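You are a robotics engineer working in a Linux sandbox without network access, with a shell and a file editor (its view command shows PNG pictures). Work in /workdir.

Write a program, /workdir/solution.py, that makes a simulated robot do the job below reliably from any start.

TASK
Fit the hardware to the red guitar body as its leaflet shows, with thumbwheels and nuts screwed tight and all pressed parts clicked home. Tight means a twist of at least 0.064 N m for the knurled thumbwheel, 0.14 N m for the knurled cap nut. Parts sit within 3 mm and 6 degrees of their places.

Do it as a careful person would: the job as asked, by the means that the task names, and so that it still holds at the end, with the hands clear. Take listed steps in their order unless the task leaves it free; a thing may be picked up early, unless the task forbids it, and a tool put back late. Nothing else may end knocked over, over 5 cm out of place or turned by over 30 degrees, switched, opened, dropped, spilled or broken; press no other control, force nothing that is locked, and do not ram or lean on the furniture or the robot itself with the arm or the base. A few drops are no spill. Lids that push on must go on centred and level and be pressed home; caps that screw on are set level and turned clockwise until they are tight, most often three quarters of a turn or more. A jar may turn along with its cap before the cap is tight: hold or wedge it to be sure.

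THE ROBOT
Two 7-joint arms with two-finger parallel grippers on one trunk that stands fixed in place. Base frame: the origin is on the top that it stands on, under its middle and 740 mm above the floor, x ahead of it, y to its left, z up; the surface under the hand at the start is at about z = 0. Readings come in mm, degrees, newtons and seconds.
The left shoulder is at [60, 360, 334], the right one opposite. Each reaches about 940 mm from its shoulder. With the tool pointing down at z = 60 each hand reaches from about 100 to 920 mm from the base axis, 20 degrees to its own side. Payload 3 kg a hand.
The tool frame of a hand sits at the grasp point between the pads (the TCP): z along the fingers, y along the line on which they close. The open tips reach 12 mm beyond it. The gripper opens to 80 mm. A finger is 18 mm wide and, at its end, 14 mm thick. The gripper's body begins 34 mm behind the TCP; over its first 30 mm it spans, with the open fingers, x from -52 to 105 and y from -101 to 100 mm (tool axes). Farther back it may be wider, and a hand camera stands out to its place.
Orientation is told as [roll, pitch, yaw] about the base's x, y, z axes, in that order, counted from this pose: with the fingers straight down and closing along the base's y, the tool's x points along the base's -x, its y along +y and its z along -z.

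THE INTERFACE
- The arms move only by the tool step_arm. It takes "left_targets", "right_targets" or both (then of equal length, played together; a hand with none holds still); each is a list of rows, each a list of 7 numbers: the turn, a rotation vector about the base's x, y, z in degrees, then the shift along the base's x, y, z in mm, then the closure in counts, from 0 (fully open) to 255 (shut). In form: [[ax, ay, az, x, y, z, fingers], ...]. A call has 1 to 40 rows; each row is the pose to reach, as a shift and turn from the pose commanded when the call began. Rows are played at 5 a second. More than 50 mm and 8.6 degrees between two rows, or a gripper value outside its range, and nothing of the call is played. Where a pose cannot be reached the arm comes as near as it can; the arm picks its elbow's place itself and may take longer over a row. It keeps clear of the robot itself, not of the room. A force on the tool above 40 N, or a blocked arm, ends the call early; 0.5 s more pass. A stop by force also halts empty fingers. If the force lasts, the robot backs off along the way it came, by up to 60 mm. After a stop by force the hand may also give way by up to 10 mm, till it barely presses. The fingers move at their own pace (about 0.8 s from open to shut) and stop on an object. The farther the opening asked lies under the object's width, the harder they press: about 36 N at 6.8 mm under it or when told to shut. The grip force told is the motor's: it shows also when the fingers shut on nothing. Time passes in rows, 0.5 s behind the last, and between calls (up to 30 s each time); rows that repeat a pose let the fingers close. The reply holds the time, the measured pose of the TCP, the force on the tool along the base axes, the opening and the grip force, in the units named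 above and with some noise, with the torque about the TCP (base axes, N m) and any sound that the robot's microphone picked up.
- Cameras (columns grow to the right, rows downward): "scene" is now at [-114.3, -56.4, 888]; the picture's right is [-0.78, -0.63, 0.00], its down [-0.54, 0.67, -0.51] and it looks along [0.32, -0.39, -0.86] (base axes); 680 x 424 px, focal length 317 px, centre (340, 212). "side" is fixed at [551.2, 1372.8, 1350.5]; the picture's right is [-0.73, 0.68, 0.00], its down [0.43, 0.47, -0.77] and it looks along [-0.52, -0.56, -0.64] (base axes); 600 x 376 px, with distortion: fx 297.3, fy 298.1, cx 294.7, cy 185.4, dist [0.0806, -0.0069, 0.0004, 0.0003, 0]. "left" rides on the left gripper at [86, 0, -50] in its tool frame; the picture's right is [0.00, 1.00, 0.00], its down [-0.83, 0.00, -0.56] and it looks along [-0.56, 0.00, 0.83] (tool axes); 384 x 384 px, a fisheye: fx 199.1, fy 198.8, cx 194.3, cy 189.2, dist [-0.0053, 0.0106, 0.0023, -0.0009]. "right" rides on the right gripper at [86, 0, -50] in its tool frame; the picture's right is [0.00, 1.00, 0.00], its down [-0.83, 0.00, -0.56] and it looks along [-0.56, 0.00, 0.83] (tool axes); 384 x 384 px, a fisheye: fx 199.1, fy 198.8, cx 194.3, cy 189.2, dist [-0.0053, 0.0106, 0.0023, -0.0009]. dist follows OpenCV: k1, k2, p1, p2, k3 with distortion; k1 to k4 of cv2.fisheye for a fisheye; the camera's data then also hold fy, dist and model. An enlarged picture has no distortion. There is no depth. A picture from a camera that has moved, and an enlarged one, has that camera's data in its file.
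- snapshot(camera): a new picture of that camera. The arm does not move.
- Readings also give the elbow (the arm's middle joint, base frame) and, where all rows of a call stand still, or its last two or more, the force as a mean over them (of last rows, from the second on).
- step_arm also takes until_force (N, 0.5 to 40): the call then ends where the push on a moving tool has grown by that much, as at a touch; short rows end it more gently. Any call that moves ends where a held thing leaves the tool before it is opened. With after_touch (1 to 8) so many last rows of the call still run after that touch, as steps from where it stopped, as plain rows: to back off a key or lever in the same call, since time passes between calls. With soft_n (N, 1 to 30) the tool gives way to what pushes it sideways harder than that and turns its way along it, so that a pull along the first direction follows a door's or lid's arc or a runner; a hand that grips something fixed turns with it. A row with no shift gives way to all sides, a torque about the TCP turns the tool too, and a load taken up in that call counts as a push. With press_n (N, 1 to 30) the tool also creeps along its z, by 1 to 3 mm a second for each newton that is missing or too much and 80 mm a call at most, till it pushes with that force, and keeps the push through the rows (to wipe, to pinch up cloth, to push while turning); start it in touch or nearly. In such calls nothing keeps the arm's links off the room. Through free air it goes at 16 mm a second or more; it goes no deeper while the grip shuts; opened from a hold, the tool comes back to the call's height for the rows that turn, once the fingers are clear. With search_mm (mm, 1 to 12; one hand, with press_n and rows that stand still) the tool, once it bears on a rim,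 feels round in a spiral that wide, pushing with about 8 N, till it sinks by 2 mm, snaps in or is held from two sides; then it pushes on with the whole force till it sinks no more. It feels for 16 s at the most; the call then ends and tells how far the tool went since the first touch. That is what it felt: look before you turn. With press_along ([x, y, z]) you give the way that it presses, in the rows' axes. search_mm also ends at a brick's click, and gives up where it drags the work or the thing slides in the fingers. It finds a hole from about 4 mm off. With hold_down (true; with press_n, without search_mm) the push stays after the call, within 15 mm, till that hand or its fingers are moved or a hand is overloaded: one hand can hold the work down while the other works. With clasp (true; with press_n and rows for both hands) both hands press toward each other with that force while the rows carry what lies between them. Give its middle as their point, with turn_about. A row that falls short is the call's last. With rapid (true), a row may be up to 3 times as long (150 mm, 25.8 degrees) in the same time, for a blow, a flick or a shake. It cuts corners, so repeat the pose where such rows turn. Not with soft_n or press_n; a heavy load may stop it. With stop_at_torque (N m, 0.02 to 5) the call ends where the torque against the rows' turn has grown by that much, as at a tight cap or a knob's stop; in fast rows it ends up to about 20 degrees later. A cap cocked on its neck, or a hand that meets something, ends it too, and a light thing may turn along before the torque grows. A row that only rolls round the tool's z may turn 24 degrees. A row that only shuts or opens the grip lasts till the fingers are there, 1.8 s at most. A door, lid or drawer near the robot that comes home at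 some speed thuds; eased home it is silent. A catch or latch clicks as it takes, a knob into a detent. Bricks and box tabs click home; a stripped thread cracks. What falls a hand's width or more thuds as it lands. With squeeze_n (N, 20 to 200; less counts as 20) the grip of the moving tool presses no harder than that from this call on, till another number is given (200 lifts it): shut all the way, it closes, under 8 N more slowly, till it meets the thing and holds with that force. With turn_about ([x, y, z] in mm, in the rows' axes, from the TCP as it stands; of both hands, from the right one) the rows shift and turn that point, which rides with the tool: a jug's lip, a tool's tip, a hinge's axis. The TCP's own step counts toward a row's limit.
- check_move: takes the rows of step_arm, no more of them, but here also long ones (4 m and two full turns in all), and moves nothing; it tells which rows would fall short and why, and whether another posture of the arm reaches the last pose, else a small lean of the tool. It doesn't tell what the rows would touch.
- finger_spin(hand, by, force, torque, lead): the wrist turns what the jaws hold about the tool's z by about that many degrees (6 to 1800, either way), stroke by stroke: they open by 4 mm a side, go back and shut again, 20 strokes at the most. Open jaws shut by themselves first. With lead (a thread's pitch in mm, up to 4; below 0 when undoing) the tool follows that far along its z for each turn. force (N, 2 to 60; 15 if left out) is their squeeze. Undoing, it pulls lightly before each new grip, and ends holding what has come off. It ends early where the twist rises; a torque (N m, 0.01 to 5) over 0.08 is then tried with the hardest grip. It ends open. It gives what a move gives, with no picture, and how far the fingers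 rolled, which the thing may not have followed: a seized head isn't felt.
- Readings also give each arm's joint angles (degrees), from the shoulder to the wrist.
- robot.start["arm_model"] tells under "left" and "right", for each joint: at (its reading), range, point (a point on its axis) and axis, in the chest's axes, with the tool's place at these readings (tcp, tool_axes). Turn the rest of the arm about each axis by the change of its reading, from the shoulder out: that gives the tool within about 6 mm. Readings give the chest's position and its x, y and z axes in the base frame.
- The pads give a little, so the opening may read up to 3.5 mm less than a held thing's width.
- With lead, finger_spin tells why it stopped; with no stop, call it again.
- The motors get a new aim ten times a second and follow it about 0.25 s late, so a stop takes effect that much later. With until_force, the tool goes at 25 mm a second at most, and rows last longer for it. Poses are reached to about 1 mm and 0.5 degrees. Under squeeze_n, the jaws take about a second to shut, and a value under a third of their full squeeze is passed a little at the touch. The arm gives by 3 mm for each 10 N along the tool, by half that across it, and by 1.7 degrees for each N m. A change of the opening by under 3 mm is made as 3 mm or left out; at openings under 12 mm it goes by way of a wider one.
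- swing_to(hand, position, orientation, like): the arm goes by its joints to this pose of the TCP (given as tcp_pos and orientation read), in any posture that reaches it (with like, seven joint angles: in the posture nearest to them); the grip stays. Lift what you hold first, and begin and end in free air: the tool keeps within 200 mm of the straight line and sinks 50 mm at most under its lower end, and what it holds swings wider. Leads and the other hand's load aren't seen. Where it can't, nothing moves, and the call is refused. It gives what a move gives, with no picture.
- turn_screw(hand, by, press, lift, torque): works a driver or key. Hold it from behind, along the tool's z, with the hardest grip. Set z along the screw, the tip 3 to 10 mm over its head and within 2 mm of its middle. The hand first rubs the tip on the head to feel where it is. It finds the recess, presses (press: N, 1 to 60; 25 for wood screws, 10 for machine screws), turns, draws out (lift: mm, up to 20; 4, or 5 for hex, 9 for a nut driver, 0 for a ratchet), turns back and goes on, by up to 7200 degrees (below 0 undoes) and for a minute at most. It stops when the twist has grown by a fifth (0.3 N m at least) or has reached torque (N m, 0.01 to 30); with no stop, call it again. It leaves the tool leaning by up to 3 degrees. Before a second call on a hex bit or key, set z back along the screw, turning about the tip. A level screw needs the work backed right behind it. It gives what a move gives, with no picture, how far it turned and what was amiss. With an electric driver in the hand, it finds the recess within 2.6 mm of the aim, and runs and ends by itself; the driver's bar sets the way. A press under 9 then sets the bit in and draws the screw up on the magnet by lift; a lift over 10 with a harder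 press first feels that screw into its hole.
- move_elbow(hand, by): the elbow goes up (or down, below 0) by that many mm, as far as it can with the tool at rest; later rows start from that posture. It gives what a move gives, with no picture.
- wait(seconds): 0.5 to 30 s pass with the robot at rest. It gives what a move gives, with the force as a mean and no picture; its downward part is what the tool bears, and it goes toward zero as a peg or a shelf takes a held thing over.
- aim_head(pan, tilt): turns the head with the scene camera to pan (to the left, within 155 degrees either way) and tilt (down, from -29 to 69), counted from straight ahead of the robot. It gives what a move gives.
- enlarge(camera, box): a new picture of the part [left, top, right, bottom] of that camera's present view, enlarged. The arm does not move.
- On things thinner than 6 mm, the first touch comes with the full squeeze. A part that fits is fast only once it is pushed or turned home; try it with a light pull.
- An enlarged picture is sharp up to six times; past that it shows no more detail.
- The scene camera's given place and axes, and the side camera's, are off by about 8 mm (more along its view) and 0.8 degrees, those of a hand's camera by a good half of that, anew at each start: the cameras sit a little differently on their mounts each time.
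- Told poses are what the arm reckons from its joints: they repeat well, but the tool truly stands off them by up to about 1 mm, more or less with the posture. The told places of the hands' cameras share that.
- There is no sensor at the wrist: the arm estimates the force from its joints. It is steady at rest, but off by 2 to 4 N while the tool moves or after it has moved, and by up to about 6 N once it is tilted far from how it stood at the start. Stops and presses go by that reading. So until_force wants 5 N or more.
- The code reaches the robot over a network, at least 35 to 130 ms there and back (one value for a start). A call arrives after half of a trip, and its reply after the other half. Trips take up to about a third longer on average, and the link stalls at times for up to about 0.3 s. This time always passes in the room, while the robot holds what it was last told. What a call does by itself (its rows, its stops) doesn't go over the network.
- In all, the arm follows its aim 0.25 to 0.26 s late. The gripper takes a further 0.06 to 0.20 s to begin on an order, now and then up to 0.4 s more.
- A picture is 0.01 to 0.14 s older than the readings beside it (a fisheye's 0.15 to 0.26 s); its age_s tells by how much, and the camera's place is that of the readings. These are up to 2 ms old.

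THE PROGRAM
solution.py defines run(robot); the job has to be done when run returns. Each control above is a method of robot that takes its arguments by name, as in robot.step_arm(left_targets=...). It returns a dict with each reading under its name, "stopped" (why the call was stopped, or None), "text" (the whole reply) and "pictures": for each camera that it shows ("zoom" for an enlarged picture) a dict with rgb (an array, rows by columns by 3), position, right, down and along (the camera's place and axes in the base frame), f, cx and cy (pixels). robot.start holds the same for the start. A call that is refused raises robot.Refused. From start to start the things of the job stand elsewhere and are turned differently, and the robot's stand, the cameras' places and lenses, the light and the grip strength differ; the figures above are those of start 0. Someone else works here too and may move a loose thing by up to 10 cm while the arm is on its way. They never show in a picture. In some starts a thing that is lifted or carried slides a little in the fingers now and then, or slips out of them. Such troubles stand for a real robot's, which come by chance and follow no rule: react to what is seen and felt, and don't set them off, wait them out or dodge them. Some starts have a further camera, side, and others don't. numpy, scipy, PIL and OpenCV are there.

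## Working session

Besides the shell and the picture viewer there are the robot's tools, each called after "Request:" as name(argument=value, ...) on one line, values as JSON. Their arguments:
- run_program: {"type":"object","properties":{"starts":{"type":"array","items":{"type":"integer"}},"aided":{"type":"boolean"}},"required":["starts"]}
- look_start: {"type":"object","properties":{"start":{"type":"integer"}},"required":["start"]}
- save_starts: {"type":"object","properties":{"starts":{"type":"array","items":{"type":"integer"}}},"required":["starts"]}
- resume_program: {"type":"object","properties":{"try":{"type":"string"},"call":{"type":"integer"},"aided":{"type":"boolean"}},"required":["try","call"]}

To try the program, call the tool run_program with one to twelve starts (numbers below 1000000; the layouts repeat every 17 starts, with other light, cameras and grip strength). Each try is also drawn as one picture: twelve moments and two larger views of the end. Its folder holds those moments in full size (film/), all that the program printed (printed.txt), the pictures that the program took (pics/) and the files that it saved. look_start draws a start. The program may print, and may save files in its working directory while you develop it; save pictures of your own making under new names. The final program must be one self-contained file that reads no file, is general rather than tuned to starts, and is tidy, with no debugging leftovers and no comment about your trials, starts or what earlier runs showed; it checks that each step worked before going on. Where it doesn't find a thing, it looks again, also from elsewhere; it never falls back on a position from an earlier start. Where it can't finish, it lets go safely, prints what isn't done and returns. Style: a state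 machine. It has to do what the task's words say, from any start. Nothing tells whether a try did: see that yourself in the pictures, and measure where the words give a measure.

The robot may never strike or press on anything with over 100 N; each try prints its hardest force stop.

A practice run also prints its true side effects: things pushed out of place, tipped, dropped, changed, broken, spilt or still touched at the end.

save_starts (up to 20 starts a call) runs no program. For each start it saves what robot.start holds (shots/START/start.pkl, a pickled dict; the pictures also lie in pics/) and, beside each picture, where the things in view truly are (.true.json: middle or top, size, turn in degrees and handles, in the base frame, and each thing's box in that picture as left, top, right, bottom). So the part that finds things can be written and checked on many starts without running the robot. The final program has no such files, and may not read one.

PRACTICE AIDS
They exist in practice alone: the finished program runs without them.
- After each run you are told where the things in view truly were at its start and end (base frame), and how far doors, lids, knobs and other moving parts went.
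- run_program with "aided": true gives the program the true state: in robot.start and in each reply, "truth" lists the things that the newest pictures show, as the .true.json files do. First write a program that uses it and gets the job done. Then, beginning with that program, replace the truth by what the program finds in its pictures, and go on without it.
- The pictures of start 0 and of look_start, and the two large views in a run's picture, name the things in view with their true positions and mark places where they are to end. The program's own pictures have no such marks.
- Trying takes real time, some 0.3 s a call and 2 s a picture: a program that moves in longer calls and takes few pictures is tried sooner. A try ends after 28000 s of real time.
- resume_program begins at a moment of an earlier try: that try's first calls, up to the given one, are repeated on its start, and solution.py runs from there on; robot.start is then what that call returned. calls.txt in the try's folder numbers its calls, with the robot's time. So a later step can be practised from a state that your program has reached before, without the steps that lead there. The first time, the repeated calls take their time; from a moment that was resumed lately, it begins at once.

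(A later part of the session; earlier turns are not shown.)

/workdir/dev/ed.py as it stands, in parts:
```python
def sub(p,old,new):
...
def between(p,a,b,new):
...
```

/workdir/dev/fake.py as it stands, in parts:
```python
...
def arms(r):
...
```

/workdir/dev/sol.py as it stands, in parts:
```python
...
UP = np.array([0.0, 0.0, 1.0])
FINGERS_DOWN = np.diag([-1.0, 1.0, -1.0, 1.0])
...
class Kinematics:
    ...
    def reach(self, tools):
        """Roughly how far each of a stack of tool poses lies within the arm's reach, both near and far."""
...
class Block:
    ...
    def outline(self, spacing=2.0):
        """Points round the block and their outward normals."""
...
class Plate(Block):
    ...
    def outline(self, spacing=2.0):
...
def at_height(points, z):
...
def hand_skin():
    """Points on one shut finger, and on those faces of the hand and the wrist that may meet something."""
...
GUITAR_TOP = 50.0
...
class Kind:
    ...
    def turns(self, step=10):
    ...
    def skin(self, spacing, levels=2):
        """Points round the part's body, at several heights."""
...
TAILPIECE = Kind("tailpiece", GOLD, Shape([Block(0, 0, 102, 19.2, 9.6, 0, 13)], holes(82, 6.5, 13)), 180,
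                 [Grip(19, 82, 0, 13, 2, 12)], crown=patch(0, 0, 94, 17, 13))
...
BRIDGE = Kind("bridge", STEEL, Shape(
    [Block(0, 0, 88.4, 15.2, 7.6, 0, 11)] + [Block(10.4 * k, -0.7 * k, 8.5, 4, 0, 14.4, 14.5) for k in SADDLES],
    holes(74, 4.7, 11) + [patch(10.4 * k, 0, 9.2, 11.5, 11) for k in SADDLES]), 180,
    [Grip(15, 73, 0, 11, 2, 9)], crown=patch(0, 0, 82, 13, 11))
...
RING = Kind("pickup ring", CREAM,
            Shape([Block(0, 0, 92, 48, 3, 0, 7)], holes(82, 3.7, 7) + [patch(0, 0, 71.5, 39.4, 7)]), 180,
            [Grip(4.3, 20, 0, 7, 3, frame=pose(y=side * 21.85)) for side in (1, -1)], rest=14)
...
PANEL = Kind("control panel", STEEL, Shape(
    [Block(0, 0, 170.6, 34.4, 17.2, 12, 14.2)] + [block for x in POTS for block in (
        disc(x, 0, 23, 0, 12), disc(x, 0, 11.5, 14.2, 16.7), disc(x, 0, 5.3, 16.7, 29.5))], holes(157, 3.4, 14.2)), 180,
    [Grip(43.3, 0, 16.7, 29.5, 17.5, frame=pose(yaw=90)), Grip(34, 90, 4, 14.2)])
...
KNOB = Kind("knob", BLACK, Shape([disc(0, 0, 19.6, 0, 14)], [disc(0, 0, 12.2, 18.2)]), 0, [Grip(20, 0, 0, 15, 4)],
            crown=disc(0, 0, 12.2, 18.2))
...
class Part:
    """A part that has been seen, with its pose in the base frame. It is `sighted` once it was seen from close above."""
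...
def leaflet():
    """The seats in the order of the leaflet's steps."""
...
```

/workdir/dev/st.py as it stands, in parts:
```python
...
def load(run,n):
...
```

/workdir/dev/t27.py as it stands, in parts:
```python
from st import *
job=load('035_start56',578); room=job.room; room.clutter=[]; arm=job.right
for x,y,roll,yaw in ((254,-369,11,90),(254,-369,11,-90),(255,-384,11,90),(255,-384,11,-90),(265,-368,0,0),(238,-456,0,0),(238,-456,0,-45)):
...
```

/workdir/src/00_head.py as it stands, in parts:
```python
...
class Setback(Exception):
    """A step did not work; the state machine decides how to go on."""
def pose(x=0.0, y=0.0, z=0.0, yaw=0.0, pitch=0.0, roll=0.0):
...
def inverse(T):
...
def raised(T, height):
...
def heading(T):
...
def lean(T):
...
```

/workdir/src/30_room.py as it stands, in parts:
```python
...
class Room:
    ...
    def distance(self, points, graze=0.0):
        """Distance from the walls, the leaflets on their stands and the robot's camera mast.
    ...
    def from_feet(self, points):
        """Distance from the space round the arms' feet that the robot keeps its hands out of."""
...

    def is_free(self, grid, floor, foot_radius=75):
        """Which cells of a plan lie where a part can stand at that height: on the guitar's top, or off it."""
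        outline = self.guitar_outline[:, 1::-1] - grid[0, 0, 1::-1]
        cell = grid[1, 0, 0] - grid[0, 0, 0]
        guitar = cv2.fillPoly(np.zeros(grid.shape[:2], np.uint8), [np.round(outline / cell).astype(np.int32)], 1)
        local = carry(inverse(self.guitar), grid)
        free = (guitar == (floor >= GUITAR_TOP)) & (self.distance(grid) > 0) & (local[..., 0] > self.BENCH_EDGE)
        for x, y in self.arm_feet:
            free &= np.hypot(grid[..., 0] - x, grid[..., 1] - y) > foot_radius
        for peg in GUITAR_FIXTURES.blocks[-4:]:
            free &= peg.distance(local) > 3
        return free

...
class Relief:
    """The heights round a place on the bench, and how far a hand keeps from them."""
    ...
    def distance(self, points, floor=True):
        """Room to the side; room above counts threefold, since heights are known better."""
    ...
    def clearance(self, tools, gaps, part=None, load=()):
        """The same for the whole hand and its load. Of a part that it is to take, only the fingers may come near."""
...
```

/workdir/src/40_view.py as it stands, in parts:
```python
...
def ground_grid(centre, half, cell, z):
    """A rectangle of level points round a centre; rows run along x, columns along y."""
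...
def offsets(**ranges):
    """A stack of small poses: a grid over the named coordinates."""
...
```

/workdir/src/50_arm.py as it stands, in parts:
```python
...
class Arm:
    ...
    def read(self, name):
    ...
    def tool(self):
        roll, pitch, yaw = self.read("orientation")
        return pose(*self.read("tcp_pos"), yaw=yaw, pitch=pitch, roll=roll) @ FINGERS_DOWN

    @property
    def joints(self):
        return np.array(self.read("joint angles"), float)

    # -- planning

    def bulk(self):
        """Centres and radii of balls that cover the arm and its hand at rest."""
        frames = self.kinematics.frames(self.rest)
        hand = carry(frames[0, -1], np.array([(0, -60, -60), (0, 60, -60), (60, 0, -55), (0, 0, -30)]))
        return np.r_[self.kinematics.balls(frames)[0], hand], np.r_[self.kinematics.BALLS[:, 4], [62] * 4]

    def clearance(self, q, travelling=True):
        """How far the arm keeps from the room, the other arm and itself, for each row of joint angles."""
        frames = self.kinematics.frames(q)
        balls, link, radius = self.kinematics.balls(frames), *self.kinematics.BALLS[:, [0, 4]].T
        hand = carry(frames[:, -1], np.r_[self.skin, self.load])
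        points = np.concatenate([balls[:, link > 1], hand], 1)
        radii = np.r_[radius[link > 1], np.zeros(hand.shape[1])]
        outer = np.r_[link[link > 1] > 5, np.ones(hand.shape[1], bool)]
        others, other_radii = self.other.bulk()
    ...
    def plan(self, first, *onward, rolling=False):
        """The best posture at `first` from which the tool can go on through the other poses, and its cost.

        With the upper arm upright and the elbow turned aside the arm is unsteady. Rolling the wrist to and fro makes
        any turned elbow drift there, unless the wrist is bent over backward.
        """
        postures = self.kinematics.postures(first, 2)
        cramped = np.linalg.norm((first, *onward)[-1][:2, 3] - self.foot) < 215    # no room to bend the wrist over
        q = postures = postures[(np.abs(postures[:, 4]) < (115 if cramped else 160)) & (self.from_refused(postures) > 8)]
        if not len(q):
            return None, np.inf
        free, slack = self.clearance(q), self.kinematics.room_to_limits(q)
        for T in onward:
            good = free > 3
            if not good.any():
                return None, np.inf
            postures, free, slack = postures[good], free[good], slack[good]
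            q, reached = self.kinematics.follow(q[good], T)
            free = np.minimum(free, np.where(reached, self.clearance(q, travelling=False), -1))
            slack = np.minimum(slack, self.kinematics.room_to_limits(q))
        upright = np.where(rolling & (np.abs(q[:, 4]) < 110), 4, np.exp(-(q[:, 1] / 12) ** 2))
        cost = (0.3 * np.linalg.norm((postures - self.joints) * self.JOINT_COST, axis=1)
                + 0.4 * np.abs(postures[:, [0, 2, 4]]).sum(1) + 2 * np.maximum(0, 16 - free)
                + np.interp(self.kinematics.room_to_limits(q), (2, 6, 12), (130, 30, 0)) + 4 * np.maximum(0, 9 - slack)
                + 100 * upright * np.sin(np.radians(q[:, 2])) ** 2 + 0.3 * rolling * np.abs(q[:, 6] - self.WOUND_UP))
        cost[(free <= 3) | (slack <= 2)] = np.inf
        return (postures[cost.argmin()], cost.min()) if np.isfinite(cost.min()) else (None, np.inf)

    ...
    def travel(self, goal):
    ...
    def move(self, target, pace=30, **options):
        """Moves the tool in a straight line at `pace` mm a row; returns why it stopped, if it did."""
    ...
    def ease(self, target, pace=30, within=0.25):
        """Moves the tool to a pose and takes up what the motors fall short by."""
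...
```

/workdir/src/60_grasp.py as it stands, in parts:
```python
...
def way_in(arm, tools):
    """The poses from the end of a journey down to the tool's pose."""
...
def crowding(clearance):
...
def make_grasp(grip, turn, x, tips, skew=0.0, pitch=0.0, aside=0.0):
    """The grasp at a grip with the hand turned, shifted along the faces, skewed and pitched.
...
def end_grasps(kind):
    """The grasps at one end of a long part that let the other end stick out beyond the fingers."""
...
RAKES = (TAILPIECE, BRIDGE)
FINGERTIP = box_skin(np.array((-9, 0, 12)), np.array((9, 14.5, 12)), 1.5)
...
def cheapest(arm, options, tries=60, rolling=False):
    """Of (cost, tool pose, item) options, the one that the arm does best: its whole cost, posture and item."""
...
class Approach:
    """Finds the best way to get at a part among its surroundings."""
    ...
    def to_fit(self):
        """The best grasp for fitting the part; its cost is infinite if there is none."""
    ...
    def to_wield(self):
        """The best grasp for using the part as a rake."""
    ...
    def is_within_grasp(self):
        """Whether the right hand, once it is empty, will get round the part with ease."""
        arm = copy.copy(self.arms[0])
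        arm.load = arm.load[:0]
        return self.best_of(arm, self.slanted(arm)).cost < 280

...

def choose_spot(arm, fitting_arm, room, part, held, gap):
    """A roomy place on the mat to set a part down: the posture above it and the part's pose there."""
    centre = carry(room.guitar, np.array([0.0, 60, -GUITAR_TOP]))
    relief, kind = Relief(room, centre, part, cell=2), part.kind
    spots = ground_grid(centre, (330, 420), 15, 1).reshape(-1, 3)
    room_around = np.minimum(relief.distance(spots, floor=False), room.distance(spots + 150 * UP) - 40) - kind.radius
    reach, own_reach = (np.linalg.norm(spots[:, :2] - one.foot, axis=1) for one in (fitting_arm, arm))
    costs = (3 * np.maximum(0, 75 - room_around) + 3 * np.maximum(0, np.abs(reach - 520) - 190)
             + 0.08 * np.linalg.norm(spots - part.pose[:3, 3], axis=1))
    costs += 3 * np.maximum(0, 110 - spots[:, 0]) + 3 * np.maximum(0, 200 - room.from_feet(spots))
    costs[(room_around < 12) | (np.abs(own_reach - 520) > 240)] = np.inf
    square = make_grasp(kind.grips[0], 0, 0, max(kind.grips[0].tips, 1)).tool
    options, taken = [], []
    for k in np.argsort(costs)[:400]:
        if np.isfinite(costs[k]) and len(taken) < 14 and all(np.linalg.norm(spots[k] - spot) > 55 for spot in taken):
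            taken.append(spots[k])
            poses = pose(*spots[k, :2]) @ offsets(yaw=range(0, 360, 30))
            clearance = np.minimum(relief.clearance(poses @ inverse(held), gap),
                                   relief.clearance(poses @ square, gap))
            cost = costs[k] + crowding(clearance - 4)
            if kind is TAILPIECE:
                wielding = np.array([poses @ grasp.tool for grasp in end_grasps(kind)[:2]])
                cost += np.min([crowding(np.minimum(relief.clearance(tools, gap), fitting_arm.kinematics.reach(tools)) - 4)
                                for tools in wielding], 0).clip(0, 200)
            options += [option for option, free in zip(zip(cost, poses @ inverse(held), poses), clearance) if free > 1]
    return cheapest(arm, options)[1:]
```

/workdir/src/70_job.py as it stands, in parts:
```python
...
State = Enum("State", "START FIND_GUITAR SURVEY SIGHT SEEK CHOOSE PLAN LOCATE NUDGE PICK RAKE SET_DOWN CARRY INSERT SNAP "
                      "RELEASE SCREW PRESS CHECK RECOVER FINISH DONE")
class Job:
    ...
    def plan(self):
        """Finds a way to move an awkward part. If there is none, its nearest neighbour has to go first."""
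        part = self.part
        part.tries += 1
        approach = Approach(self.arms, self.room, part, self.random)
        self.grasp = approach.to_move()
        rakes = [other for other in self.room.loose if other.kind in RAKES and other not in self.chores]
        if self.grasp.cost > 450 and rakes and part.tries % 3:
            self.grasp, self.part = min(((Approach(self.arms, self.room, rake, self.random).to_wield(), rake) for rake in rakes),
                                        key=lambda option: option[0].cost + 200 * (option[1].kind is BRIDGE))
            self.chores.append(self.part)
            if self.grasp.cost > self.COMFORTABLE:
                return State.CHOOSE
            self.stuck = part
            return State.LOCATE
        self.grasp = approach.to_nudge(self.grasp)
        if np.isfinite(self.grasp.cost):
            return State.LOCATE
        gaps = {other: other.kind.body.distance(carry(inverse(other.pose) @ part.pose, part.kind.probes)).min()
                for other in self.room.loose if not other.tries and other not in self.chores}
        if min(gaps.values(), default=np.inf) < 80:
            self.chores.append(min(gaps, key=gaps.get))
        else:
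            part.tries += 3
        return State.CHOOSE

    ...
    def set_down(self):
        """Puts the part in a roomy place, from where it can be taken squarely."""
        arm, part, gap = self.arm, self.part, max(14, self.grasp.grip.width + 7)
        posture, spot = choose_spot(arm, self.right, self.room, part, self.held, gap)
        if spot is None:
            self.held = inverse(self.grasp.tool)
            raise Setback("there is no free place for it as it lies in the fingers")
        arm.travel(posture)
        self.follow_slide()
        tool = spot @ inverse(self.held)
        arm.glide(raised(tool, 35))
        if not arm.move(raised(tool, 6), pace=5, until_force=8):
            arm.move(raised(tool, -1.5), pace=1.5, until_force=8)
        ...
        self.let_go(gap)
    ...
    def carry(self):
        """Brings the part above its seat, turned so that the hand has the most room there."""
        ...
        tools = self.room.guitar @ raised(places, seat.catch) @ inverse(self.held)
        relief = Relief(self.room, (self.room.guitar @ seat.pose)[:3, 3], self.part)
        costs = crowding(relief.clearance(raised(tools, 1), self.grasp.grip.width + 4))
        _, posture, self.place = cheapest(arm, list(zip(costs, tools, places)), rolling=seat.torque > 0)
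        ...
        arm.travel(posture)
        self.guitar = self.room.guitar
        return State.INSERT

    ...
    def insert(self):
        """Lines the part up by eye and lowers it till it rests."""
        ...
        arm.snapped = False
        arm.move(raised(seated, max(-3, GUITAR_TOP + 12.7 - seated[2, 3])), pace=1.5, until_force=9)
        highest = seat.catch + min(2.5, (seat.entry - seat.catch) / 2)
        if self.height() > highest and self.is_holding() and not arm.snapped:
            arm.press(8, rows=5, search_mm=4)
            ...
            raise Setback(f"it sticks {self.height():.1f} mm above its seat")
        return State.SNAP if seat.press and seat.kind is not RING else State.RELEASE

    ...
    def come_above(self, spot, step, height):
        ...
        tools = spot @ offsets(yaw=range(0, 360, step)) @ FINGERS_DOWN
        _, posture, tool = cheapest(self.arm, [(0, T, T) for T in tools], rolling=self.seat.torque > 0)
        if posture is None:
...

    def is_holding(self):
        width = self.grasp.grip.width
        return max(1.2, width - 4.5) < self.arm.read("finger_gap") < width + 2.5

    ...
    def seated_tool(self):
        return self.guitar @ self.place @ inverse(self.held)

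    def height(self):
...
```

```bash
cd /workdir; python3 dev/t26.py 2>&1 | cut -c1-150 | head -60; cat dev/ed.py; cat dev/t21.py
```

```text
035_start53 147 tailpiece [289. 287.] 150 in chores
     52 cost 7616141 clear -350.3 reach 19 51 (None, inf)
     52 cost 56182 clear -24.6 reach 89 110 (array([11.15, 64.85, 57.35, 94.74,  1.75, 48.31, 79.  ]), np.float64(66.41103506769184))
     48 cost 6571665 clear -324.9 reach 26 56 (None, inf)
     48 cost 38122 clear -19.2 reach 93 111 (array([12.71, 62.19, 55.76, 95.44,  0.39, 47.23, 81.  ]), np.float64(65.04711533073512))
     44 cost 5417438 clear -294.5 reach 33 62 (None, inf)
     44 cost 38142 clear -19.2 reach 97 108 (array([16.04, 57.83, 51.9 , 96.02,  2.49, 46.34, 81.  ]), np.float64(64.19018477032024))
     38 cost 3727213 clear -243.2 reach 43 70 (None, inf)
     38 cost 6902 clear -4.7 reach 101 104 (array([20.33, 53.19, 47.4 , 96.73,  2.39, 45.21, 83.  ]), np.float64(62.57195838416089))
035_start53 147 bridge [ 114. -472.] 60 in chores
035_start53 245 tailpiece [289. 287.] -60 in chores
     52 cost 39938 clear -19.8 reach 94 88 (array([  3.07,  62.48,  61.62, 118.52,  -0.54,   8.42,  99.  ]), np.float64(66.55372367151033))
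     52 cost 489711 clear -44.7 reach -71 -41 (None, inf)
     48 cost 31210 clear -16.8 reach 95 86 (array([  6.27,  57.64,  58.96, 118.1 ,   1.27,   9.55, 101.  ]), np.float64(65.53073204409681))
     48 cost 352266 clear -37.9 reach -60 -30 (None, inf)
     44 cost 26500 clear -15.0 reach 96 85 (array([  9.32,  53.74,  56.15, 117.54,   0.24,  11.02, 105.  ]), np.float64(63.927938854919745))
     44 cost 233260 clear -30.0 reach -48 -20 (None, inf)
     38 cost 6902 clear -4.7 reach 98 83 (array([ 15.09,  47.85,  50.92, 116.4 ,   0.97,  13.86, 109.  ]), np.float64(62.404106670127376))
     38 cost 130462 clear -27.0 reach -30 -3 (None, inf)
035_start53 245 bridge [ 114. -472.] 60 in chores
035_start53 881 tailpiece [576. 197.] 60 in chores
     52 cost 2616145 clear 2.3 reach -206 -198 (None, inf)
     52 cost 131332 clear -40.8 reach 90 85 (None, inf)
     48 cost 2256012 clear 5.0 reach -191 -183 (None, inf)
     48 cost 108164 clear -36.5 reach 93 84 (None, inf)
     44 cost 1915761 clear 5.0 reach -176 -169 (None, inf)
     44 cost 74288 clear -29.2 reach 95 84 (None, inf)
     38 cost 1448824 clear 5.0 reach -152 -146 (None, inf)
     38 cost 62407 clear -26.2 reach 99 84 (None, inf)
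035_start53 881 bridge [ 114. -472.] 60 
035_start58 181 tailpiece [ 110. -682.] 90 in chores
     52 cost 376783 clear -54.5 reach -18 -48 (None, inf)
     52 cost 335679 clear -68.8 reach 82 77 (None, inf)
     48 cost 229451 clear -26.1 reach -16 -50 (None, inf)
     48 cost 274669 clear -61.7 reach 80 71 (None, inf)
     44 cost 187005 clear 5.0 reach -14 -53 (None, inf)
     44 cost 212931 clear -53.6 reach 77 66 (None, inf)
     38 cost 208277 clear 5.0 reach -10 -56 (None, inf)
     38 cost 125580 clear -39.7 reach 73 58 (None, inf)
035_start58 181 bridge [ 197. -422.] 68 in chores
035_start58 304 tailpiece [ 110. -682.] 90 in chores
     52 cost 376745 clear -54.5 reach -18 -48 (None, inf)
     52 cost 335667 clear -68.8 reach 82 77 (None, inf)
     48 cost 229432 clear -26.1 reach -16 -50 (None, inf)
     48 cost 274658 clear -61.7 reach 80 71 (None, inf)
     44 cost 187004 clear 5.0 reach -14 -53 (None, inf)
     44 cost 212922 clear -53.6 reach 77 66 (None, inf)
     38 cost 208273 clear 5.0 reach -10 -56 (None, inf)
     38 cost 125573 clear -39.7 reach 73 58 (None, inf)
035_start58 304 bridge [ 197. -422.] 68 in chores
035_start58 147 tailpiece [ 126. -620.] 107 in chores
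     52 cost 5733086 clear -298.2 reach -34 -52 (None, inf)
     52 cost 2581 clear -0.6 reach 68 63 (None, inf)
     48 cost 4757394 clear -269.8 reach -32 -54 (None, inf)
     48 cost 28 clear 5.0 reach 66 57 (None, inf)
     44 cost 3807311 clear -237.5 reach -29 -62 (None, inf)
     44 cost 48 clear 5.0 reach 63 52 (None, inf)
     38 cost 2443180 clear -182.3 reach -25 -70 (None, inf)
     38 cost 78 clear 5.0 reach 59 44 (None, inf)
035_start58 147 bridge [ 197. -422.] 68 in chores
def sub(p,old,new):
    p='/workdir/src/'+p if '/' not in p else p
    s=open(p).read(); assert s.count(old)==1,(p,old,s.count(old)); open(p,'w').write(s.replace(old,new))
def between(p,a,b,new):
    p='/workdir/src/'+p if '/' not in p else p
    s=open(p).read(); i=s.index(a); j=s.index(b,i) if b else len(s); open(p,'w').write(s[:i]+new+s[j:])
# raking of the hard parts, offline
import sys; sys.path.insert(0,"/workdir/dev")
from t20 import *
for n in map(int,sys.argv[1:]):
    job=load_job(n); room=job.room; R=job.right; k=0
    chores=[part for kind in job.wanted for part in room.loose if part.kind is kind and job.will_be_awkward(part)]
    rake=[p for p in room.parts if p.kind is TAILPIECE][0]
    for p in chores:
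        R.load=np.zeros((0,3)); R.hover=140
        g=Approach(job.arms,room,p,job.random).to_move()
        if g.cost>450:
            t0=time.time(); w=Approach(job.arms,room,rake,job.random).to_wield(); out=[describe(p,g),'wield c%.0f'%w.cost]
            held=inverse(make_grasp(TAILPIECE.grips[0],0,36,1,pitch=52).tool); R.load=carry(held,TAILPIECE.skin(8)); R.hover=185
            for it in range(9):
                A=Approach(job.arms,room,p,job.random)
                if A.is_within_grasp(): out.append('FREE (%d,%d)'%tuple(p.pose[:2,3])); break
                s=A.to_rake(rake,held)
                if not np.isfinite(s.cost): out.append('NONE (%d,%d)'%tuple(p.pose[:2,3])); break
                T=p.pose@s.tool; out.append('%d c%d t%d/%d cl%.1f'%(np.linalg.norm(s.push),s.cost,180-lean(s.tool),np.degrees(np.arcsin(abs((T@held)[2,0]))),A.relief.clearance(T[None],s.gap,p,R.load)[0]))
                im=top(room,p,s,label='%d %s'%(n,out[-1]),load=R.load); cv2.imwrite('pics/rake_%02d_%d.png'%(n,k),im); k+=1
                p.pose=p.pose@pose(*s.push*(1-3/np.linalg.norm(s.push)))
            print(n,'%.0fs'%(time.time()-t0),'; '.join(out),flush=True)
        if p is not rake: room.parts.remove(p)
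```

```bash
cd /workdir; grep -H -E "slipped|left the|turned by|shifted|leaves|has left" runs/02[3-9]*/log.txt runs/03*/log.txt | cut -c1-170; echo; grep -H -E "slip|left the|fell|thud" runs/02[3-9]*/tap.txt runs/03*/tap.txt | sed -E 's/F\[[^]]*\]//; s/q\[[^]]*\]//' | cut -c1-260
```

```text
runs/023_start3/log.txt:CARRY of the cap nut: the swing was stopped: stopped (right hand): the held thing left the tool; the commanded pose is now the measured one
runs/023_start3/log.txt:PICK of the black pickup: the move fell short: stopped in row 4 (right hand): the held thing left the tool; the commanded pose is now the measured
runs/032_start3/log.txt:PICK (thumbwheel): the hand does not get up: stopped in row 3 (right hand): the held thing left the tool; the commanded pose is now the measured o
runs/033_start43/log.txt:PICK (cap nut): the hand does not get up: stopped in row 6 (right hand): the held thing left the tool; the commanded pose is now the measured one
runs/033_start43/log.txt:PICK (battery): the hand does not get up: stopped in row 8 (right hand): the held thing left the tool; the commanded pose is now the measured one
runs/033_start43/log.txt:SET_DOWN (battery): the swing was stopped: stopped (right hand): the held thing left the tool; the commanded pose is now the measured one
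runs/033_start43/log.txt:PICK (battery): the hand does not get up: stopped in row 8 (right hand): the held thing left the tool; the commanded pose is now the measured one
runs/033_start44/log.txt:SET_DOWN (thumbwheel): it has turned by 9 degrees in the fingers
runs/033_start46/log.txt:PICK (knob): the hand does not get up: stopped in row 5 (right hand): the held thing left the tool; the commanded pose is now the measured one
runs/033_start46/log.txt:PICK (thumbwheel): the hand does not get up: stopped in row 9 (right hand): the held thing left the tool; the commanded pose is now the measured 
runs/033_start46/log.txt:CARRY (pickup ring): the swing was stopped: stopped (right hand): the held thing left the tool; the commanded pose is now the measured one
runs/035_start53/log.txt:PICK (black pickup): the hand does not get up: stopped in row 9 (right hand): the held thing left the tool; the commanded pose is now the measure
runs/035_start53/log.txt:SET_DOWN (toggle switch): the swing was stopped: stopped (left hand): the held thing left the tool; the commanded pose is now the measured one
runs/035_start53/log.txt:PICK (tailpiece): the hand does not get up: stopped in row 9 (right hand): the held thing left the tool; the commanded pose is now the measured o
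runs/035_start54/log.txt:RAKE (bridge): it has turned by 9 degrees in the fingers

runs/023_start3/tap.txt:512 787s swing_to like=[17.9, 5.3, 21.5, 136.2, 4.8, 28.7, -46.3] -> [553.3, 3.0, 157.7]  gap0.0  heard: thud / stopped: the held thing left the tool
runs/023_start3/tap.txt:1027 1699s step_arm right=4x[0.0, 0.0, 0.0, 0.0, 0.0, 118.6, 255.0] -> [204.0, -204.6, 129.3]  gap0.0  stopped in row 4: the held thing left the tool
runs/032_start3/tap.txt:222 336s step_arm right=5x[0.0, 0.0, 0.0, 0.0, 0.0, 124.0, 255.0] -> [435.9, -581.0, 71.3]  gap0.0  stopped in row 3: the held thing left the tool
runs/033_start43/tap.txt:291 396s step_arm right=8x[0.0, 0.0, 0.0, 0.0, 0.0, 119.6, 255.0] -> [508.4, -182.6, 101.1]  gap0.0  stopped in row 6: the held thing left the tool
runs/033_start43/tap.txt:1034 1803s step_arm right=8x[0.0, 0.0, 0.0, 0.0, 0.0, 118.3, 255.0] -> [619.1, -21.0, 135.3]  gap18.6  stopped in row 8: the held thing left the tool
runs/033_start43/tap.txt:1130 1918s swing_to like=[30.9, 26.9, -0.1, 122.6, -3.2, 5.2, -176.0] -> [613.8, -19.7, 139.5]  gap0.0  heard: thud / stopped: the held thing left the tool
runs/033_start43/tap.txt:1244 2058s step_arm right=8x[0.0, 0.0, 0.0, 0.0, 0.0, 118.4, 255.0] -> [620.7, -24.9, 134.5]  gap0.0  stopped in row 8: the held thing left the tool
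runs/033_start46/tap.txt:337 466s step_arm right=8x[0.0, 0.0, 0.0, 0.0, 0.0, 116.3, 255.0] -> [516.8, 66.0, 94.0]  gap0.0  stopped in row 5: the held thing left the tool
runs/033_start46/tap.txt:592 898s step_arm right=9x[0.0, 0.0, 0.0, 0.0, 0.0, 127.0, 255.0] -> [642.1, -367.5, 140.2]  gap0.0  heard: thud / stopped in row 9: the held thing left the tool
runs/033_start46/tap.txt:1194 2005s swing_to like=[7.5, 1.2, 34.1, 151.3, -1.5, 27.6, 43.0] -> [375.6, 91.6, 155.5]  gap0.0  stopped: the held thing left the tool
runs/035_start53/tap.txt:432 744s step_arm right=9x[0.0, 0.0, 0.0, 0.0, 0.0, 124.7, 255.0] -> [150.8, -95.4, 128.2]  gap0.0  stopped in row 9: the held thing left the tool
runs/035_start53/tap.txt:531 896s swing_to like=[6.3, 15.2, 56.9, 98.2, -29.3, 22.1, -94.6] -> [190.7, -223.0, 174.1]  gap0.0  heard: thud / stopped: the held thing left the tool
runs/035_start53/tap.txt:904 1575s step_arm right=9x[0.0, 0.0, 0.0, 0.0, 0.0, 125.6, 255.0] -> [575.5, 197.1, 139.6]  gap0.0  heard: thud / stopped in row 9: the held thing left the tool
```

```bash
cd /workdir; for r in 023_start3 032_start3 033_start43 033_start46 035_start53; do echo "== $r"; grep -A7 -E "left the tool" runs/$r/log.txt | grep -v "^      #" | cut -c1-150; done
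```

```text
== 023_start3
CARRY of the cap nut: the swing was stopped: stopped (right hand): the held thing left the tool; the commanded pose is now the measured one
  [512 787s cpu79] RECOVER 
  [514 789s cpu79] SEEK 
   stock: pickg(467,-3,16)1.22 ring(382,-66,14)1.16 ring(364,16,13)1.12 picku(201,-203,0)1.11 jack(361,-605,2)1.00 nut(653,-81,0)1.00 switc(532,-633,1
  [527 804s cpu83] CHOOSE 
  [527 804s cpu84] LOCATE cap nut at [653. -81.   0.] right c373 relay tilt10 q[ 27.  31.   1. 105. -15.  43. -89.]
--
PICK of the black pickup: the move fell short: stopped in row 4 (right hand): the held thing left the tool; the commanded pose is now the measured one
  [1027 1699s cpu123] RECOVER 
  [1030 1702s cpu123] SEEK 
   stock: pickg(467,-3,16)1.22 ring(382,-66,14)1.16 ring(364,16,13)1.12 jack(361,-605,1)1.06 picku(202,-204,0)1.00 panel(320,-760,1)0.99 switc(532,-63
  [1045 1718s cpu127] CHOOSE 
  [1045 1718s cpu128] LOCATE black pickup at [ 202. -204.    0.] right c476 relay tilt23 q[ 40. -21.  12. 171.   2.  53.  -8.]
== 032_start3
PICK (thumbwheel): the hand does not get up: stopped in row 3 (right hand): the held thing left the tool; the commanded pose is now the measured one
  [222 336s cpu66] RECOVER 
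  [225 339s cpu66] SEEK thumbwheel [ 435.9 -581.     0. ]
   stock: found [ 434.1 -575.4    0. ] -0
  [232 348s cpu66] CHOOSE 
  [232 348s cpu66] PLAN thumbwheel [ 434.1 -575.4    0. ]
  [232 348s cpu69] LOCATE thumbwheel at [ 434. -575.    0.] right c449 relay tilt4 q[ -32.    3.    0.  147.    6.   33. -140.]
== 033_start43
PICK (cap nut): the hand does not get up: stopped in row 6 (right hand): the held thing left the tool; the commanded pose is now the measured one
  [291 396s cpu30] RECOVER 
  [294 399s cpu30] SEEK cap nut [ 508.4 -182.6    0. ]
   stock: found [ 509.9 -187.3    0. ] -0
  [301 406s cpu31] CHOOSE 
  [301 406s cpu31] PLAN cap nut [ 509.9 -187.3    0. ]
  [301 406s cpu33] LOCATE cap nut at [ 510. -187.    0.] right c250 relay tilt9 q[  6.   7.  14. 147.  -9.  16.  13.]
  [309 417s cpu33] PICK 
--
PICK (battery): the hand does not get up: stopped in row 8 (right hand): the held thing left the tool; the commanded pose is now the measured one
  [1034 1803s cpu61] RECOVER 
  [1037 1806s cpu61] SEEK battery [619.1 -21.    0. ]
   stock: found [617.5 -22.8   0. ] 1
  [1044 1813s cpu62] CHOOSE 
  [1044 1813s cpu62] PLAN battery [617.5 -22.8   0. ]
  [1044 1813s cpu63] LOCATE battery at [618. -23.   0.] right c76 relay tilt6 q[ 24.  31.   6. 106.   4.  42. 106.]
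--
SET_DOWN (battery): the swing was stopped: stopped (right hand): the held thing left the tool; the commanded pose is now the measured one
  [1130 1918s cpu66] RECOVER 
  [1132 1920s cpu66] SEEK battery [613.8 -19.7   0. ]
   stock: found [617.3 -16.8   0. ] 25
  [1139 1927s cpu67] CHOOSE 
  [1139 1927s cpu67] PLAN battery [617.3 -16.8   0. ]
  [1139 1927s cpu67] LOCATE battery at [617. -17.   0.] right c51 relay tilt0 q[  30.   32.    2.  103.   -1.   45. -173.]
--
PICK (battery): the hand does not get up: stopped in row 8 (right hand): the held thing left the tool; the commanded pose is now the measured one
  [1244 2058s cpu70] RECOVER 
  [1247 2061s cpu70] SEEK battery [620.7 -24.9   0. ]
   stock: found [609.6   6.5   0. ] 170
  [1255 2073s cpu71] CHOOSE 
  [1255 2073s cpu71] SIGHT battery [609.6   6.5   0. ]
   stock: found [613.8   4.8   0. ] -12
  [1259 2078s cpu71] CHOOSE 
== 033_start46
PICK (knob): the hand does not get up: stopped in row 5 (right hand): the held thing left the tool; the commanded pose is now the measured one
  [337 466s cpu35] RECOVER 
  [340 469s cpu35] SEEK knob [516.8  66.    0. ]
   stock: found [518.8  68.7   0. ] -0
  [347 476s cpu35] CHOOSE 
  [347 476s cpu35] PLAN knob [518.8  68.7   0. ]
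  [347 476s cpu37] LOCATE knob at [519.  69.   0.] right c354 relay tilt12 q[ 44.  25.  -0. 116. -17.  30.  58.]
  [355 487s cpu37] PICK 
--
PICK (thumbwheel): the hand does not get up: stopped in row 9 (right hand): the held thing left the tool; the commanded pose is now the measured one
  [592 898s cpu47] RECOVER 
  [594 900s cpu47] SEEK thumbwheel [ 642.1 -367.5    0. ]
   stock: found [ 644.2 -363.2    0. ] 0
  [603 912s cpu47] CHOOSE 
  [603 912s cpu47] PLAN thumbwheel [ 644.2 -363.2    0. ]
  [603 912s cpu49] LOCATE thumbwheel at [ 644. -363.    0.] right c88 relay tilt2 q[ -0.  21.  -0. 121.   4.  36. -68.]
--
CARRY (pickup ring): the swing was stopped: stopped (right hand): the held thing left the tool; the commanded pose is now the measured one
  [1194 2005s cpu70] RECOVER 
  [1196 2007s cpu70] SEEK pickup ring [375.6  91.6   0. ]
   stock: found [394.7 126.4   0. ] 67
  [1203 2015s cpu71] CHOOSE 
  [1203 2015s cpu71] LOCATE pickup ring at [362. 333.  14.] right c57 square tilt0 q[ 41.  52.  35.  78. -31.  60.  97.]
== 035_start53
PICK (black pickup): the hand does not get up: stopped in row 9 (right hand): the held thing left the tool; the commanded pose is now the measured one
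  [432 744s cpu109] RECOVER 
  [435 748s cpu109] SEEK black pickup [150.8 -95.4   0. ]
   stock: found [201.  -79.2   0. ] 42
  [442 755s cpu110] CHOOSE 
  [442 755s cpu110] SIGHT black pickup [201.  -79.2   0. ]
   stock: found [201.3 -80.4   0. ] 42
  [446 761s cpu110] CHOOSE 
--
SET_DOWN (toggle switch): the swing was stopped: stopped (left hand): the held thing left the tool; the commanded pose is now the measured one
  [531 896s cpu115] RECOVER 
  [533 899s cpu115] SEEK toggle switch [ 190.7 -223.     0. ]
  [554 927s cpu117] SURVEY 
   stock: thumb(628,-438,0)1.22 ring(386,211,14)1.15 thumb(396,-417,0)1.14 pickg(484,174,14)1.13 ring(389,127,14)1.13 nut(276,181,0)1.00 tailp(288,287
  [660 1114s cpu140] CHOOSE 
  [660 1114s cpu140] SIGHT bridge [ 115.2 -472.9    0. ]
   stock: found [ 114.  -472.1    0. ] 60
--
PICK (tailpiece): the hand does not get up: stopped in row 9 (right hand): the held thing left the tool; the commanded pose is now the measured one
  [904 1575s cpu213] RECOVER 
  [906 1578s cpu213] SEEK tailpiece [575.5 197.1   0. ]
   stock: found [575.4 196.8   0. ] 60
  [913 1587s cpu214] CHOOSE 
  [913 1587s cpu214] PLAN tailpiece [575.4 196.8   0. ]
  [913 1587s cpu215] LOCATE tailpiece at [575. 197.   0.] right c119 relay tilt21 q[  40.   42.    8.   94.   -1.   24. -194.]
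```

```bash
cd /workdir; cat > /tmp/e.py <<'E'
import sys; sys.path.insert(0,'/workdir/dev')
from ed import *
sub('30_room.py','''    def is_free(self, grid''','''    def trespass(self, tool):
        """By how much the hand's body reaches into that space."""
        return max(0, -self.from_feet(carry(tool, hand_skin()[1])).min())

    def is_free(self, grid''')
sub('50_arm.py','''        cramped = np.linalg.norm((first, *onward)[-1][:2, 3] - self.foot) < 215    # no room to bend the wrist over
''','''        last = (first, *onward)[-1][:3, 3]
        cramped = np.linalg.norm(last[:2] - self.foot) < 215 and last[2] < 45    # no room to bend the wrist over
''')
sub('50_arm.py','''    # -- planning

''','''    # -- planning

    def emptied(self):
        """This arm as it plans once it has let go of its load."""
        arm = copy.copy(self)
        arm.load = self.load[:0]
        return arm

''')
sub('60_grasp.py','''        arm = copy.copy(self.arms[0])
        arm.load = arm.load[:0]
''','''        arm = self.arms[0].emptied()
''')
between('60_grasp.py','def choose_spot(',None,'''def choose_spot(arm, taker, room, part, held, gap, uses, random):
    """A roomy place on the mat for a held part: the arm's posture above it and the part's pose there, or None for both.

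    Each of the `uses` is a choice of grasps; the arm `taker` will be able to make one of each there.
    """
    centre = carry(room.guitar, np.array([0.0, 60, -GUITAR_TOP]))
    relief, body = Relief(room, centre, part, cell=2), part.kind.body

    def room_around(points):
        return np.minimum(relief.distance(points, floor=False), room.distance(points + 150 * UP) - 40)

    def ease_of(spots, grasp):
        tools = spots @ grasp.tool
        return np.minimum(relief.clearance(tools, gap), taker.kinematics.reach(tools))

    def serves(spot):
        return all(any(taker.plan(*way_in(taker, spot @ grasp.tool))[1] < 250 for grasp in use) for use in uses)

    middles = ground_grid(centre, (330, 420), 20, 1).reshape(-1, 3)
    middles = middles[room_around(middles) > body.width / 2 + 12]
    spots = np.array([pose(x, y, yaw=yaw) for x, y, _ in middles for yaw in range(0, 360, 30)])
    middles, around = spots[:, :3, 3], room_around(carry(spots, at_height(body.outline(15)[0], 1))).min(1)
    costs = 3 * np.maximum(0, [75 - around, np.abs(np.linalg.norm(middles[:, :2] - taker.foot, axis=1) - 520) - 190,
                               110 - middles[:, 0], 200 - room.from_feet(middles)]).sum(0)
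    costs += 0.08 * np.linalg.norm(middles - part.pose[:3, 3], axis=1) + 30 * random.random(len(costs))
    order = np.argsort(costs)
    order = order[(around[order] > 12) & (arm.kinematics.reach(spots[order] @ inverse(held)) > 5)][:1500]
    for batch in np.array_split(order, 15) if len(order) > 15 else ():
        free = np.min([relief.clearance(spots[batch] @ inverse(held), gap)]
                      + [np.max([ease_of(spots[batch], grasp) for grasp in use], 0) for use in uses], 0)
        ranked = sorted(zip((costs[batch] + crowding(free - 4))[free > 2], batch[free > 2]))[:25]
        options = ((cost, spots[k] @ inverse(held), spots[k]) for cost, k in ranked if serves(spots[k]))
        _, posture, spot = cheapest(arm, list(itertools.islice(options, 8)))
        if spot is not None:
            return posture, spot
    return None, None
''')
sub('70_job.py','''        posture, spot = choose_spot(arm, self.right, self.room, part, self.held, gap)
        if spot is None:
            self.held = inverse(self.grasp.tool)
            raise Setback("there is no free place for it as it lies in the fingers")
''','''        uses = [[make_grasp(part.kind.grips[0], turn, 0, max(part.kind.grips[0].tips, 1)) for turn in (0, 180)]]
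        if part.kind in RAKES and len(self.chores) > 1:
            uses.append(end_grasps(part.kind)[2:4])
        for self.held, uses in ((self.held, uses), (self.held, uses[:1]), (inverse(self.grasp.tool), uses[:1])):
            posture, spot = choose_spot(arm, self.right.emptied(), self.room, part, self.held, gap, uses, self.random)
            if spot is not None:
                break
        else:
            posture, spot = self.grasp.posture, part.pose
''')
sub('70_job.py','''        rakes = [other for other in self.room.loose if other.kind in RAKES and other not in self.chores]
''','''        rakes = [other for other in self.room.loose if other.kind in RAKES and other not in self.chores and other.tries < 4]
''')
sub('70_job.py','''            if self.grasp.cost > self.COMFORTABLE:
                return State.CHOOSE
            self.stuck''','''            if self.grasp.cost > self.COMFORTABLE:
                part.tries -= 1
                return State.CHOOSE
            self.stuck''')
between('70_job.py','''        relief = Relief(self.room, (self.room.guitar @ seat.pose)[:3, 3], self.part)
''','''        self.guitar = self.room.guitar
''','''        posture, best = self.best_at_seat(tools, self.grasp.grip.width + 4)
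        if posture is None or lean(tools[0] @ FINGERS_DOWN) > 8:
            self.chores.append(self.part)
            self.strikes += 3
            raise Setback("it cannot be fitted as it lies in the fingers")
        arm.travel(posture)
        self.place = places[best]
''')
sub('70_job.py','''        arm.move(raised(seated, max(-3, GUITAR_TOP + 12.7 - seated[2, 3])), pace=1.5, until_force=9)
        highest = seat.catch + min(2.5, (seat.entry - seat.catch) / 2)
''','''        tips = FINGERTIP + (0, self.grasp.grip.width / 2, 0)
        lowest = GUITAR_TOP + 0.7 - carry(seated, np.r_[tips, tips * (1, -1, 1)])[:, 2].min()
        arm.move(raised(seated, max(-3, lowest)), pace=1.5, until_force=9)
        highest = max(seat.catch, lowest) + min(2.5, (seat.entry - seat.catch) / 2)
''')
sub('70_job.py','''seat.press and seat.kind is not RING else''','''seat.press and seat.kind is not RING and lowest < 0 else''')
between('70_job.py','''        _, posture, tool = cheapest(self.arm, [(0, T, T)''','''    def is_holding''','''        posture, best = self.best_at_seat(tools, self.arm.read("finger_gap"))
        if posture is None:
            raise Setback("the arm does not reach its seat")
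        self.arm.travel(posture)
        self.arm.ease(raised(tools[best], height))
        return tools[best]

    def best_at_seat(self, tools, gap):
        """Which of a stack of tool poses has the most room and suits the arm: the posture above it, and its index."""
        costs = crowding(Relief(self.room, tools[0, :3, 3], self.part).clearance(raised(tools, 1), gap))
        options = [(cost, pose(self.room.trespass(tool)) @ tool, k) for k, (cost, tool) in enumerate(zip(costs, tools))]
        return cheapest(self.arm, options, rolling=self.seat.torque > 0)[1:]

''')
sub('70_job.py','width - 4.5','width - 5.5')
sub('70_job.py','''        return self.guitar @ self.place @ inverse(self.held)
''','''        """The tool's pose with the part seated. Too close to the arm's foot, it leans away by a degree for each mm."""
        seated = self.guitar @ self.place
        tool, pivot = seated @ inverse(self.held), pose(*(seated @ pose(*(self.seat.press or (0, 0))[:2]))[:3, 3])
        return pivot @ pose(pitch=self.room.trespass(tool)) @ inverse(pivot) @ tool
''')
E
python3 /tmp/e.py && python3 dev/build.py; cat > dev/t24.py <<'E'
from st import *
job=load('035_start56',578); room=job.room; room.clutter=[]; arm=job.right
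for gx,gy in ((380,-497),(330,-447),(380,-397),(380,-297),(380,-147),(380,-97)):
  room.guitar=pose(gx,gy,50); room.parts=[]; job.seats=leaflet(); job.part=None
  print('== guitar',gx,gy)
  for seat in job.seats:
    grip=seat.kind.grips[0]; out=''
    for turn in (0,180)[:1+(seat.kind.symmetry==360)]:
        g=make_grasp(grip,turn,0,grip.tips); held=inverse(g.tool); arm.load=carry(held,seat.kind.skin(8))
        places = seat.pose @ offsets(yaw=seat.kind.turns(15))
        tools = room.guitar @ raised(places, seat.catch) @ g.tool
        q,k=job.best_at_seat(tools,grip.width+4)
        out+=' | '+('NONE' if q is None else 'c%d lean%.0f %s'%(arm.plan(*way_in(arm,pose(room.trespass(tools[k]))@tools[k]))[1],room.trespass(tools[k]),q.round().astype(int)))
    if seat.press:
        x,y,yaw,gap=seat.press; arm.load=arm.load[:0]
        tools=room.guitar@seat.pose@pose(x,y,seat.kind.height+12,yaw=yaw)@offsets(yaw=range(0,360,180 if gap else 30))@FINGERS_DOWN
        q,k=job.best_at_seat(tools,gap); out+=' press '+('NONE' if q is None else '%d tresp%.0f'%(heading(tools[k]),room.trespass(tools[k])))
    r=np.linalg.norm(tools[0][:2,3]-arm.foot)
    if r<260 or 'NONE' in out: print('%-13s r%d'%(seat.kind.name,r),re.sub(' +',' ',out))
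    room.parts.append(Part(seat.kind,room.guitar@seat.pose,fitted=True)); seat.done=True
E
cd dev; python3 t24.py; cd ..; cat > dev/t28.py <<'E'
from st import *
import time
for run,n in (('035_start53',147),('035_start58',181),('035_start62',140),('035_start62',400)):
    job=load(run,n); room=job.room
    for p in room.loose:
        if p.kind in (TAILPIECE,PANEL,BRIDGE,KNOB,RING):
          for arm in job.arms:
            g=end_grasps(p.kind)[0] if p.kind in RAKES and arm is job.right else make_grasp(p.kind.grips[0],0,0,max(1,p.kind.grips[0].tips),pitch=25)
            held=inverse(g.tool); arm.load=carry(held,p.kind.skin(8)); t=time.time()
            uses=[[make_grasp(p.kind.grips[0], turn, 0, max(p.kind.grips[0].tips, 1)) for turn in (0, 180)]]
            if p.kind in RAKES: uses.append(end_grasps(p.kind)[2:4])
            q,spot=choose_spot(arm,job.right.emptied(),room,p,held,g.gap,uses,job.random); t=time.time()-t; arm.load=arm.load[:0]
            if spot is None: print(run,n,p.kind.name,arm.side,'NONE %.1fs'%t); continue
            old=p.pose; p.pose=spot; ap=Approach(job.arms,room,p,job.random)
            print(run,n,p.kind.name,arm.side,spot[:2,3].round(),round(heading(spot)),'%.1fs fit %.0f'%(t,ap.to_fit().cost),'wield %.0f'%ap.to_wield().cost if p.kind in RAKES else ''); p.pose=old
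          if p.kind in (KNOB,RING): room.parts=[o for o in room.parts]
E
python3 dev/t28.py | awk '!s[$1$2$3$4$5]++' | head -60
```

```text
== guitar 380 -497
battery       r248  | c190 lean0 [ 57 10 -80 153 -157 -27 -133] | c189 lean0 [ 57 10 -80 153 -157 -27 47]
== guitar 330 -447
battery       r191  | NONE | NONE
pickguard     r204  | c263 lean10 [ -92 -9 77 161 -158 -22 51] | c263 lean10 [ -92 -9 77 161 -158 -22 -129] press 0 tresp0
control panel r234  | c196 lean0 [ 42 10 -87 153 -158 -28 -65] press 0 tresp0
knob          r247  | c163 lean0 [ 13 11 -65 151 -156 -26 -13] press -60 tresp0
knob          r222  | c186 lean0 [ 36 10 -81 155 -155 -25 -23] press 89 tresp0
knob          r201  | c212 lean0 [ 56 -11 -77 161 153 -24 79] press -60 tresp0
== guitar 380 -397
battery       r245  | c195 lean0 [-65 10 83 154 157 -27 -51] | c205 lean0 [ 85 10 -82 154 -157 -27 73]
pickguard     r257  | c187 lean0 [ 72 11 -74 154 -155 -25 63] | c180 lean0 [-60 11 74 154 155 -25 -55] press 0 tresp0
control panel r249  | c187 lean0 [ 41 10 -70 149 -159 -29 -47] press 0 tresp0
knob          r258  | c163 lean0 [ 23 12 -59 149 -157 -27 -11] press -29 tresp0
knob          r242  | c176 lean0 [ 40 11 -69 152 -156 -26 -5] press -29 tresp0
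knob          r232  | c190 lean0 [ 56 10 -77 154 -156 -25 3] press -29 tresp0
== guitar 380 -297
control panel r227  | c216 lean0 [ 77 10 -85 153 -158 -28 -27] press 0 tresp0
knob          r235  | c185 lean0 [ 50 11 -73 153 -156 -26 -15] press -29 tresp0
knob          r228  | c197 lean0 [ 66 10 -82 155 -155 -25 7] press 0 tresp0
knob          r228  | c198 lean0 [-68 10 82 155 156 -25 -9] press 0 tresp0
knob          r234  | c187 lean0 [-53 10 75 154 156 -25 -1] press 30 tresp0
== guitar 380 -147
knob          r244  | c174 lean0 [-36 11 65 151 157 -26 19] press 30 tresp0
== guitar 380 -97
035_start53 147 tailpiece right [349. 292.] -150 0.7s fit 65 wield 130
035_start53 147 tailpiece left [349. 292.] 30 0.8s fit 65 wield 130
035_start53 147 pickup ring right [289. 112.] 90 0.4s fit 55 
035_start53 147 pickup ring left [269. 112.] -60 0.6s fit 57 
035_start53 147 control panel right [ 349. -508.] 0 0.5s fit 76 
035_start53 147 control panel left [249. 132.] 150 0.4s fit 59 
035_start53 147 knob right [ 549. -428.] -60 0.4s fit 28 
035_start53 147 knob left [289. 112.] -60 0.7s fit 56 
035_start53 147 bridge right [ 409. -488.] 120 0.7s fit 37 wield 129
035_start53 147 bridge left [289. 112.] -60 0.9s fit 56 wield inf
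035_start58 181 pickup ring right [250. -57.] 30 0.5s fit 55 
035_start58 181 pickup ring left [250. -57.] 30 0.6s fit 55 
035_start58 181 tailpiece right [ 110. -697.] 0 1.0s fit 77 wield 74
035_start58 181 tailpiece left [250. -57.] 30 0.8s fit 54 wield 54
035_start58 181 control panel right [ 310. -757.] 0 0.9s fit 53 
035_start58 181 control panel left [270. -17.] -120 0.9s fit 54 
035_start58 181 knob right [ 550. -697.] 120 0.7s fit 40 
035_start58 181 knob left [290. -17.] 0 0.7s fit 51 
035_start58 181 knob right [290. -17.] 60 0.6s fit 51 
035_start58 181 bridge right [250. -57.] 30 0.7s fit 54 wield 54
035_start58 181 bridge left [250. -57.] 30 0.9s fit 54 wield 54
035_start58 181 knob right [250. -57.] 30 0.6s fit 54 
035_start58 181 knob left [190. -57.] -30 0.6s fit 98 
035_start62 140 pickup ring right [170.  83.] 30 0.3s fit 82 
035_start62 140 pickup ring left [190.  83.] 0 0.5s fit 78 
035_start62 140 tailpiece right [170. 103.] 60 0.5s fit 87 wield 100
035_start62 140 tailpiece left [170. 103.] -120 0.5s fit 87 wield 100
035_start62 140 control panel right [ 610. -437.] 30 0.5s fit 30 
035_start62 140 control panel left [170.  43.] -120 0.5s fit 89 
035_start62 140 knob right [150.  63.] 0 0.4s fit 97 
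035_start62 140 knob left [190. 103.] -60 0.5s fit 78 
035_start62 140 knob left [150.  63.] -30 0.5s fit 97 
035_start62 140 bridge right [170. 103.] 60 0.4s fit 87 wield 96
035_start62 140 bridge left [170. 103.] -120 0.6s fit 87 wield 96
035_start62 400 pickup ring right [551. 263.] 150 0.4s fit 58 
035_start62 400 pickup ring left [331. 323.] 0 0.3s fit 117 
035_start62 400 tailpiece right [131. 143.] -60 1.0s fit 105 wield 99
035_start62 400 tailpiece left [131. 103.] -30 0.6s fit 100 wield 105
035_start62 400 control panel right [ 391. -417.] -60 0.4s fit 56 
035_start62 400 control panel left [ 371. -417.] 60 0.3s fit 87 
035_start62 400 knob right [ 571. -457.] 60 0.4s fit 30 
035_start62 400 knob left [171.   3.] -30 0.5s fit 98 
035_start62 400 knob left [ 391. -357.] 120 0.4s fit 56 
035_start62 400 bridge right [171. 143.] 30 0.8s fit 101 wield 71
035_start62 400 bridge left [211. 163.] 0 0.5s fit 61 wield inf
```

```bash
cd /workdir; cat > /tmp/e.py <<'E'
import sys; sys.path.insert(0,'/workdir/dev')
from ed import *
sub('60_grasp.py','''        return all(any(taker.plan(*way_in(taker, spot @ grasp.tool))[1] < 250 for grasp in use) for use in uses)
''','''        return all(any(ease_of(spot[None], grasp) > 2 and taker.plan(*way_in(taker, spot @ grasp.tool))[1] < 250
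                       for grasp in use) for use in uses)
''')
sub('70_job.py','pose(self.room.trespass(tool)) @ tool, k)','pose(2.5 * self.room.trespass(tool)) @ tool, k)')
E
python3 /tmp/e.py && python3 dev/build.py; sed -i 's/pose(room.trespass/pose(2.5*room.trespass/' dev/t24.py; cd dev; python3 t24.py | sed -n 3,6p; cd ..; python3 dev/t28.py | grep -E "inf|NONE"
```

```text
== guitar 330 -447
battery       r191  | c236 lean11 [ -88 -11 76 159 -154 -26 -125] | c235 lean11 [ -88 -11 76 159 -154 -26 55]
pickguard     r204  | c224 lean10 [-103 -12 86 160 -150 -24 43] | c222 lean10 [-90 10 92 159 154 -23 -67] press 0 tresp0
control panel r234  | c196 lean0 [ 42 10 -87 153 -158 -28 -65] press 0 tresp0
```

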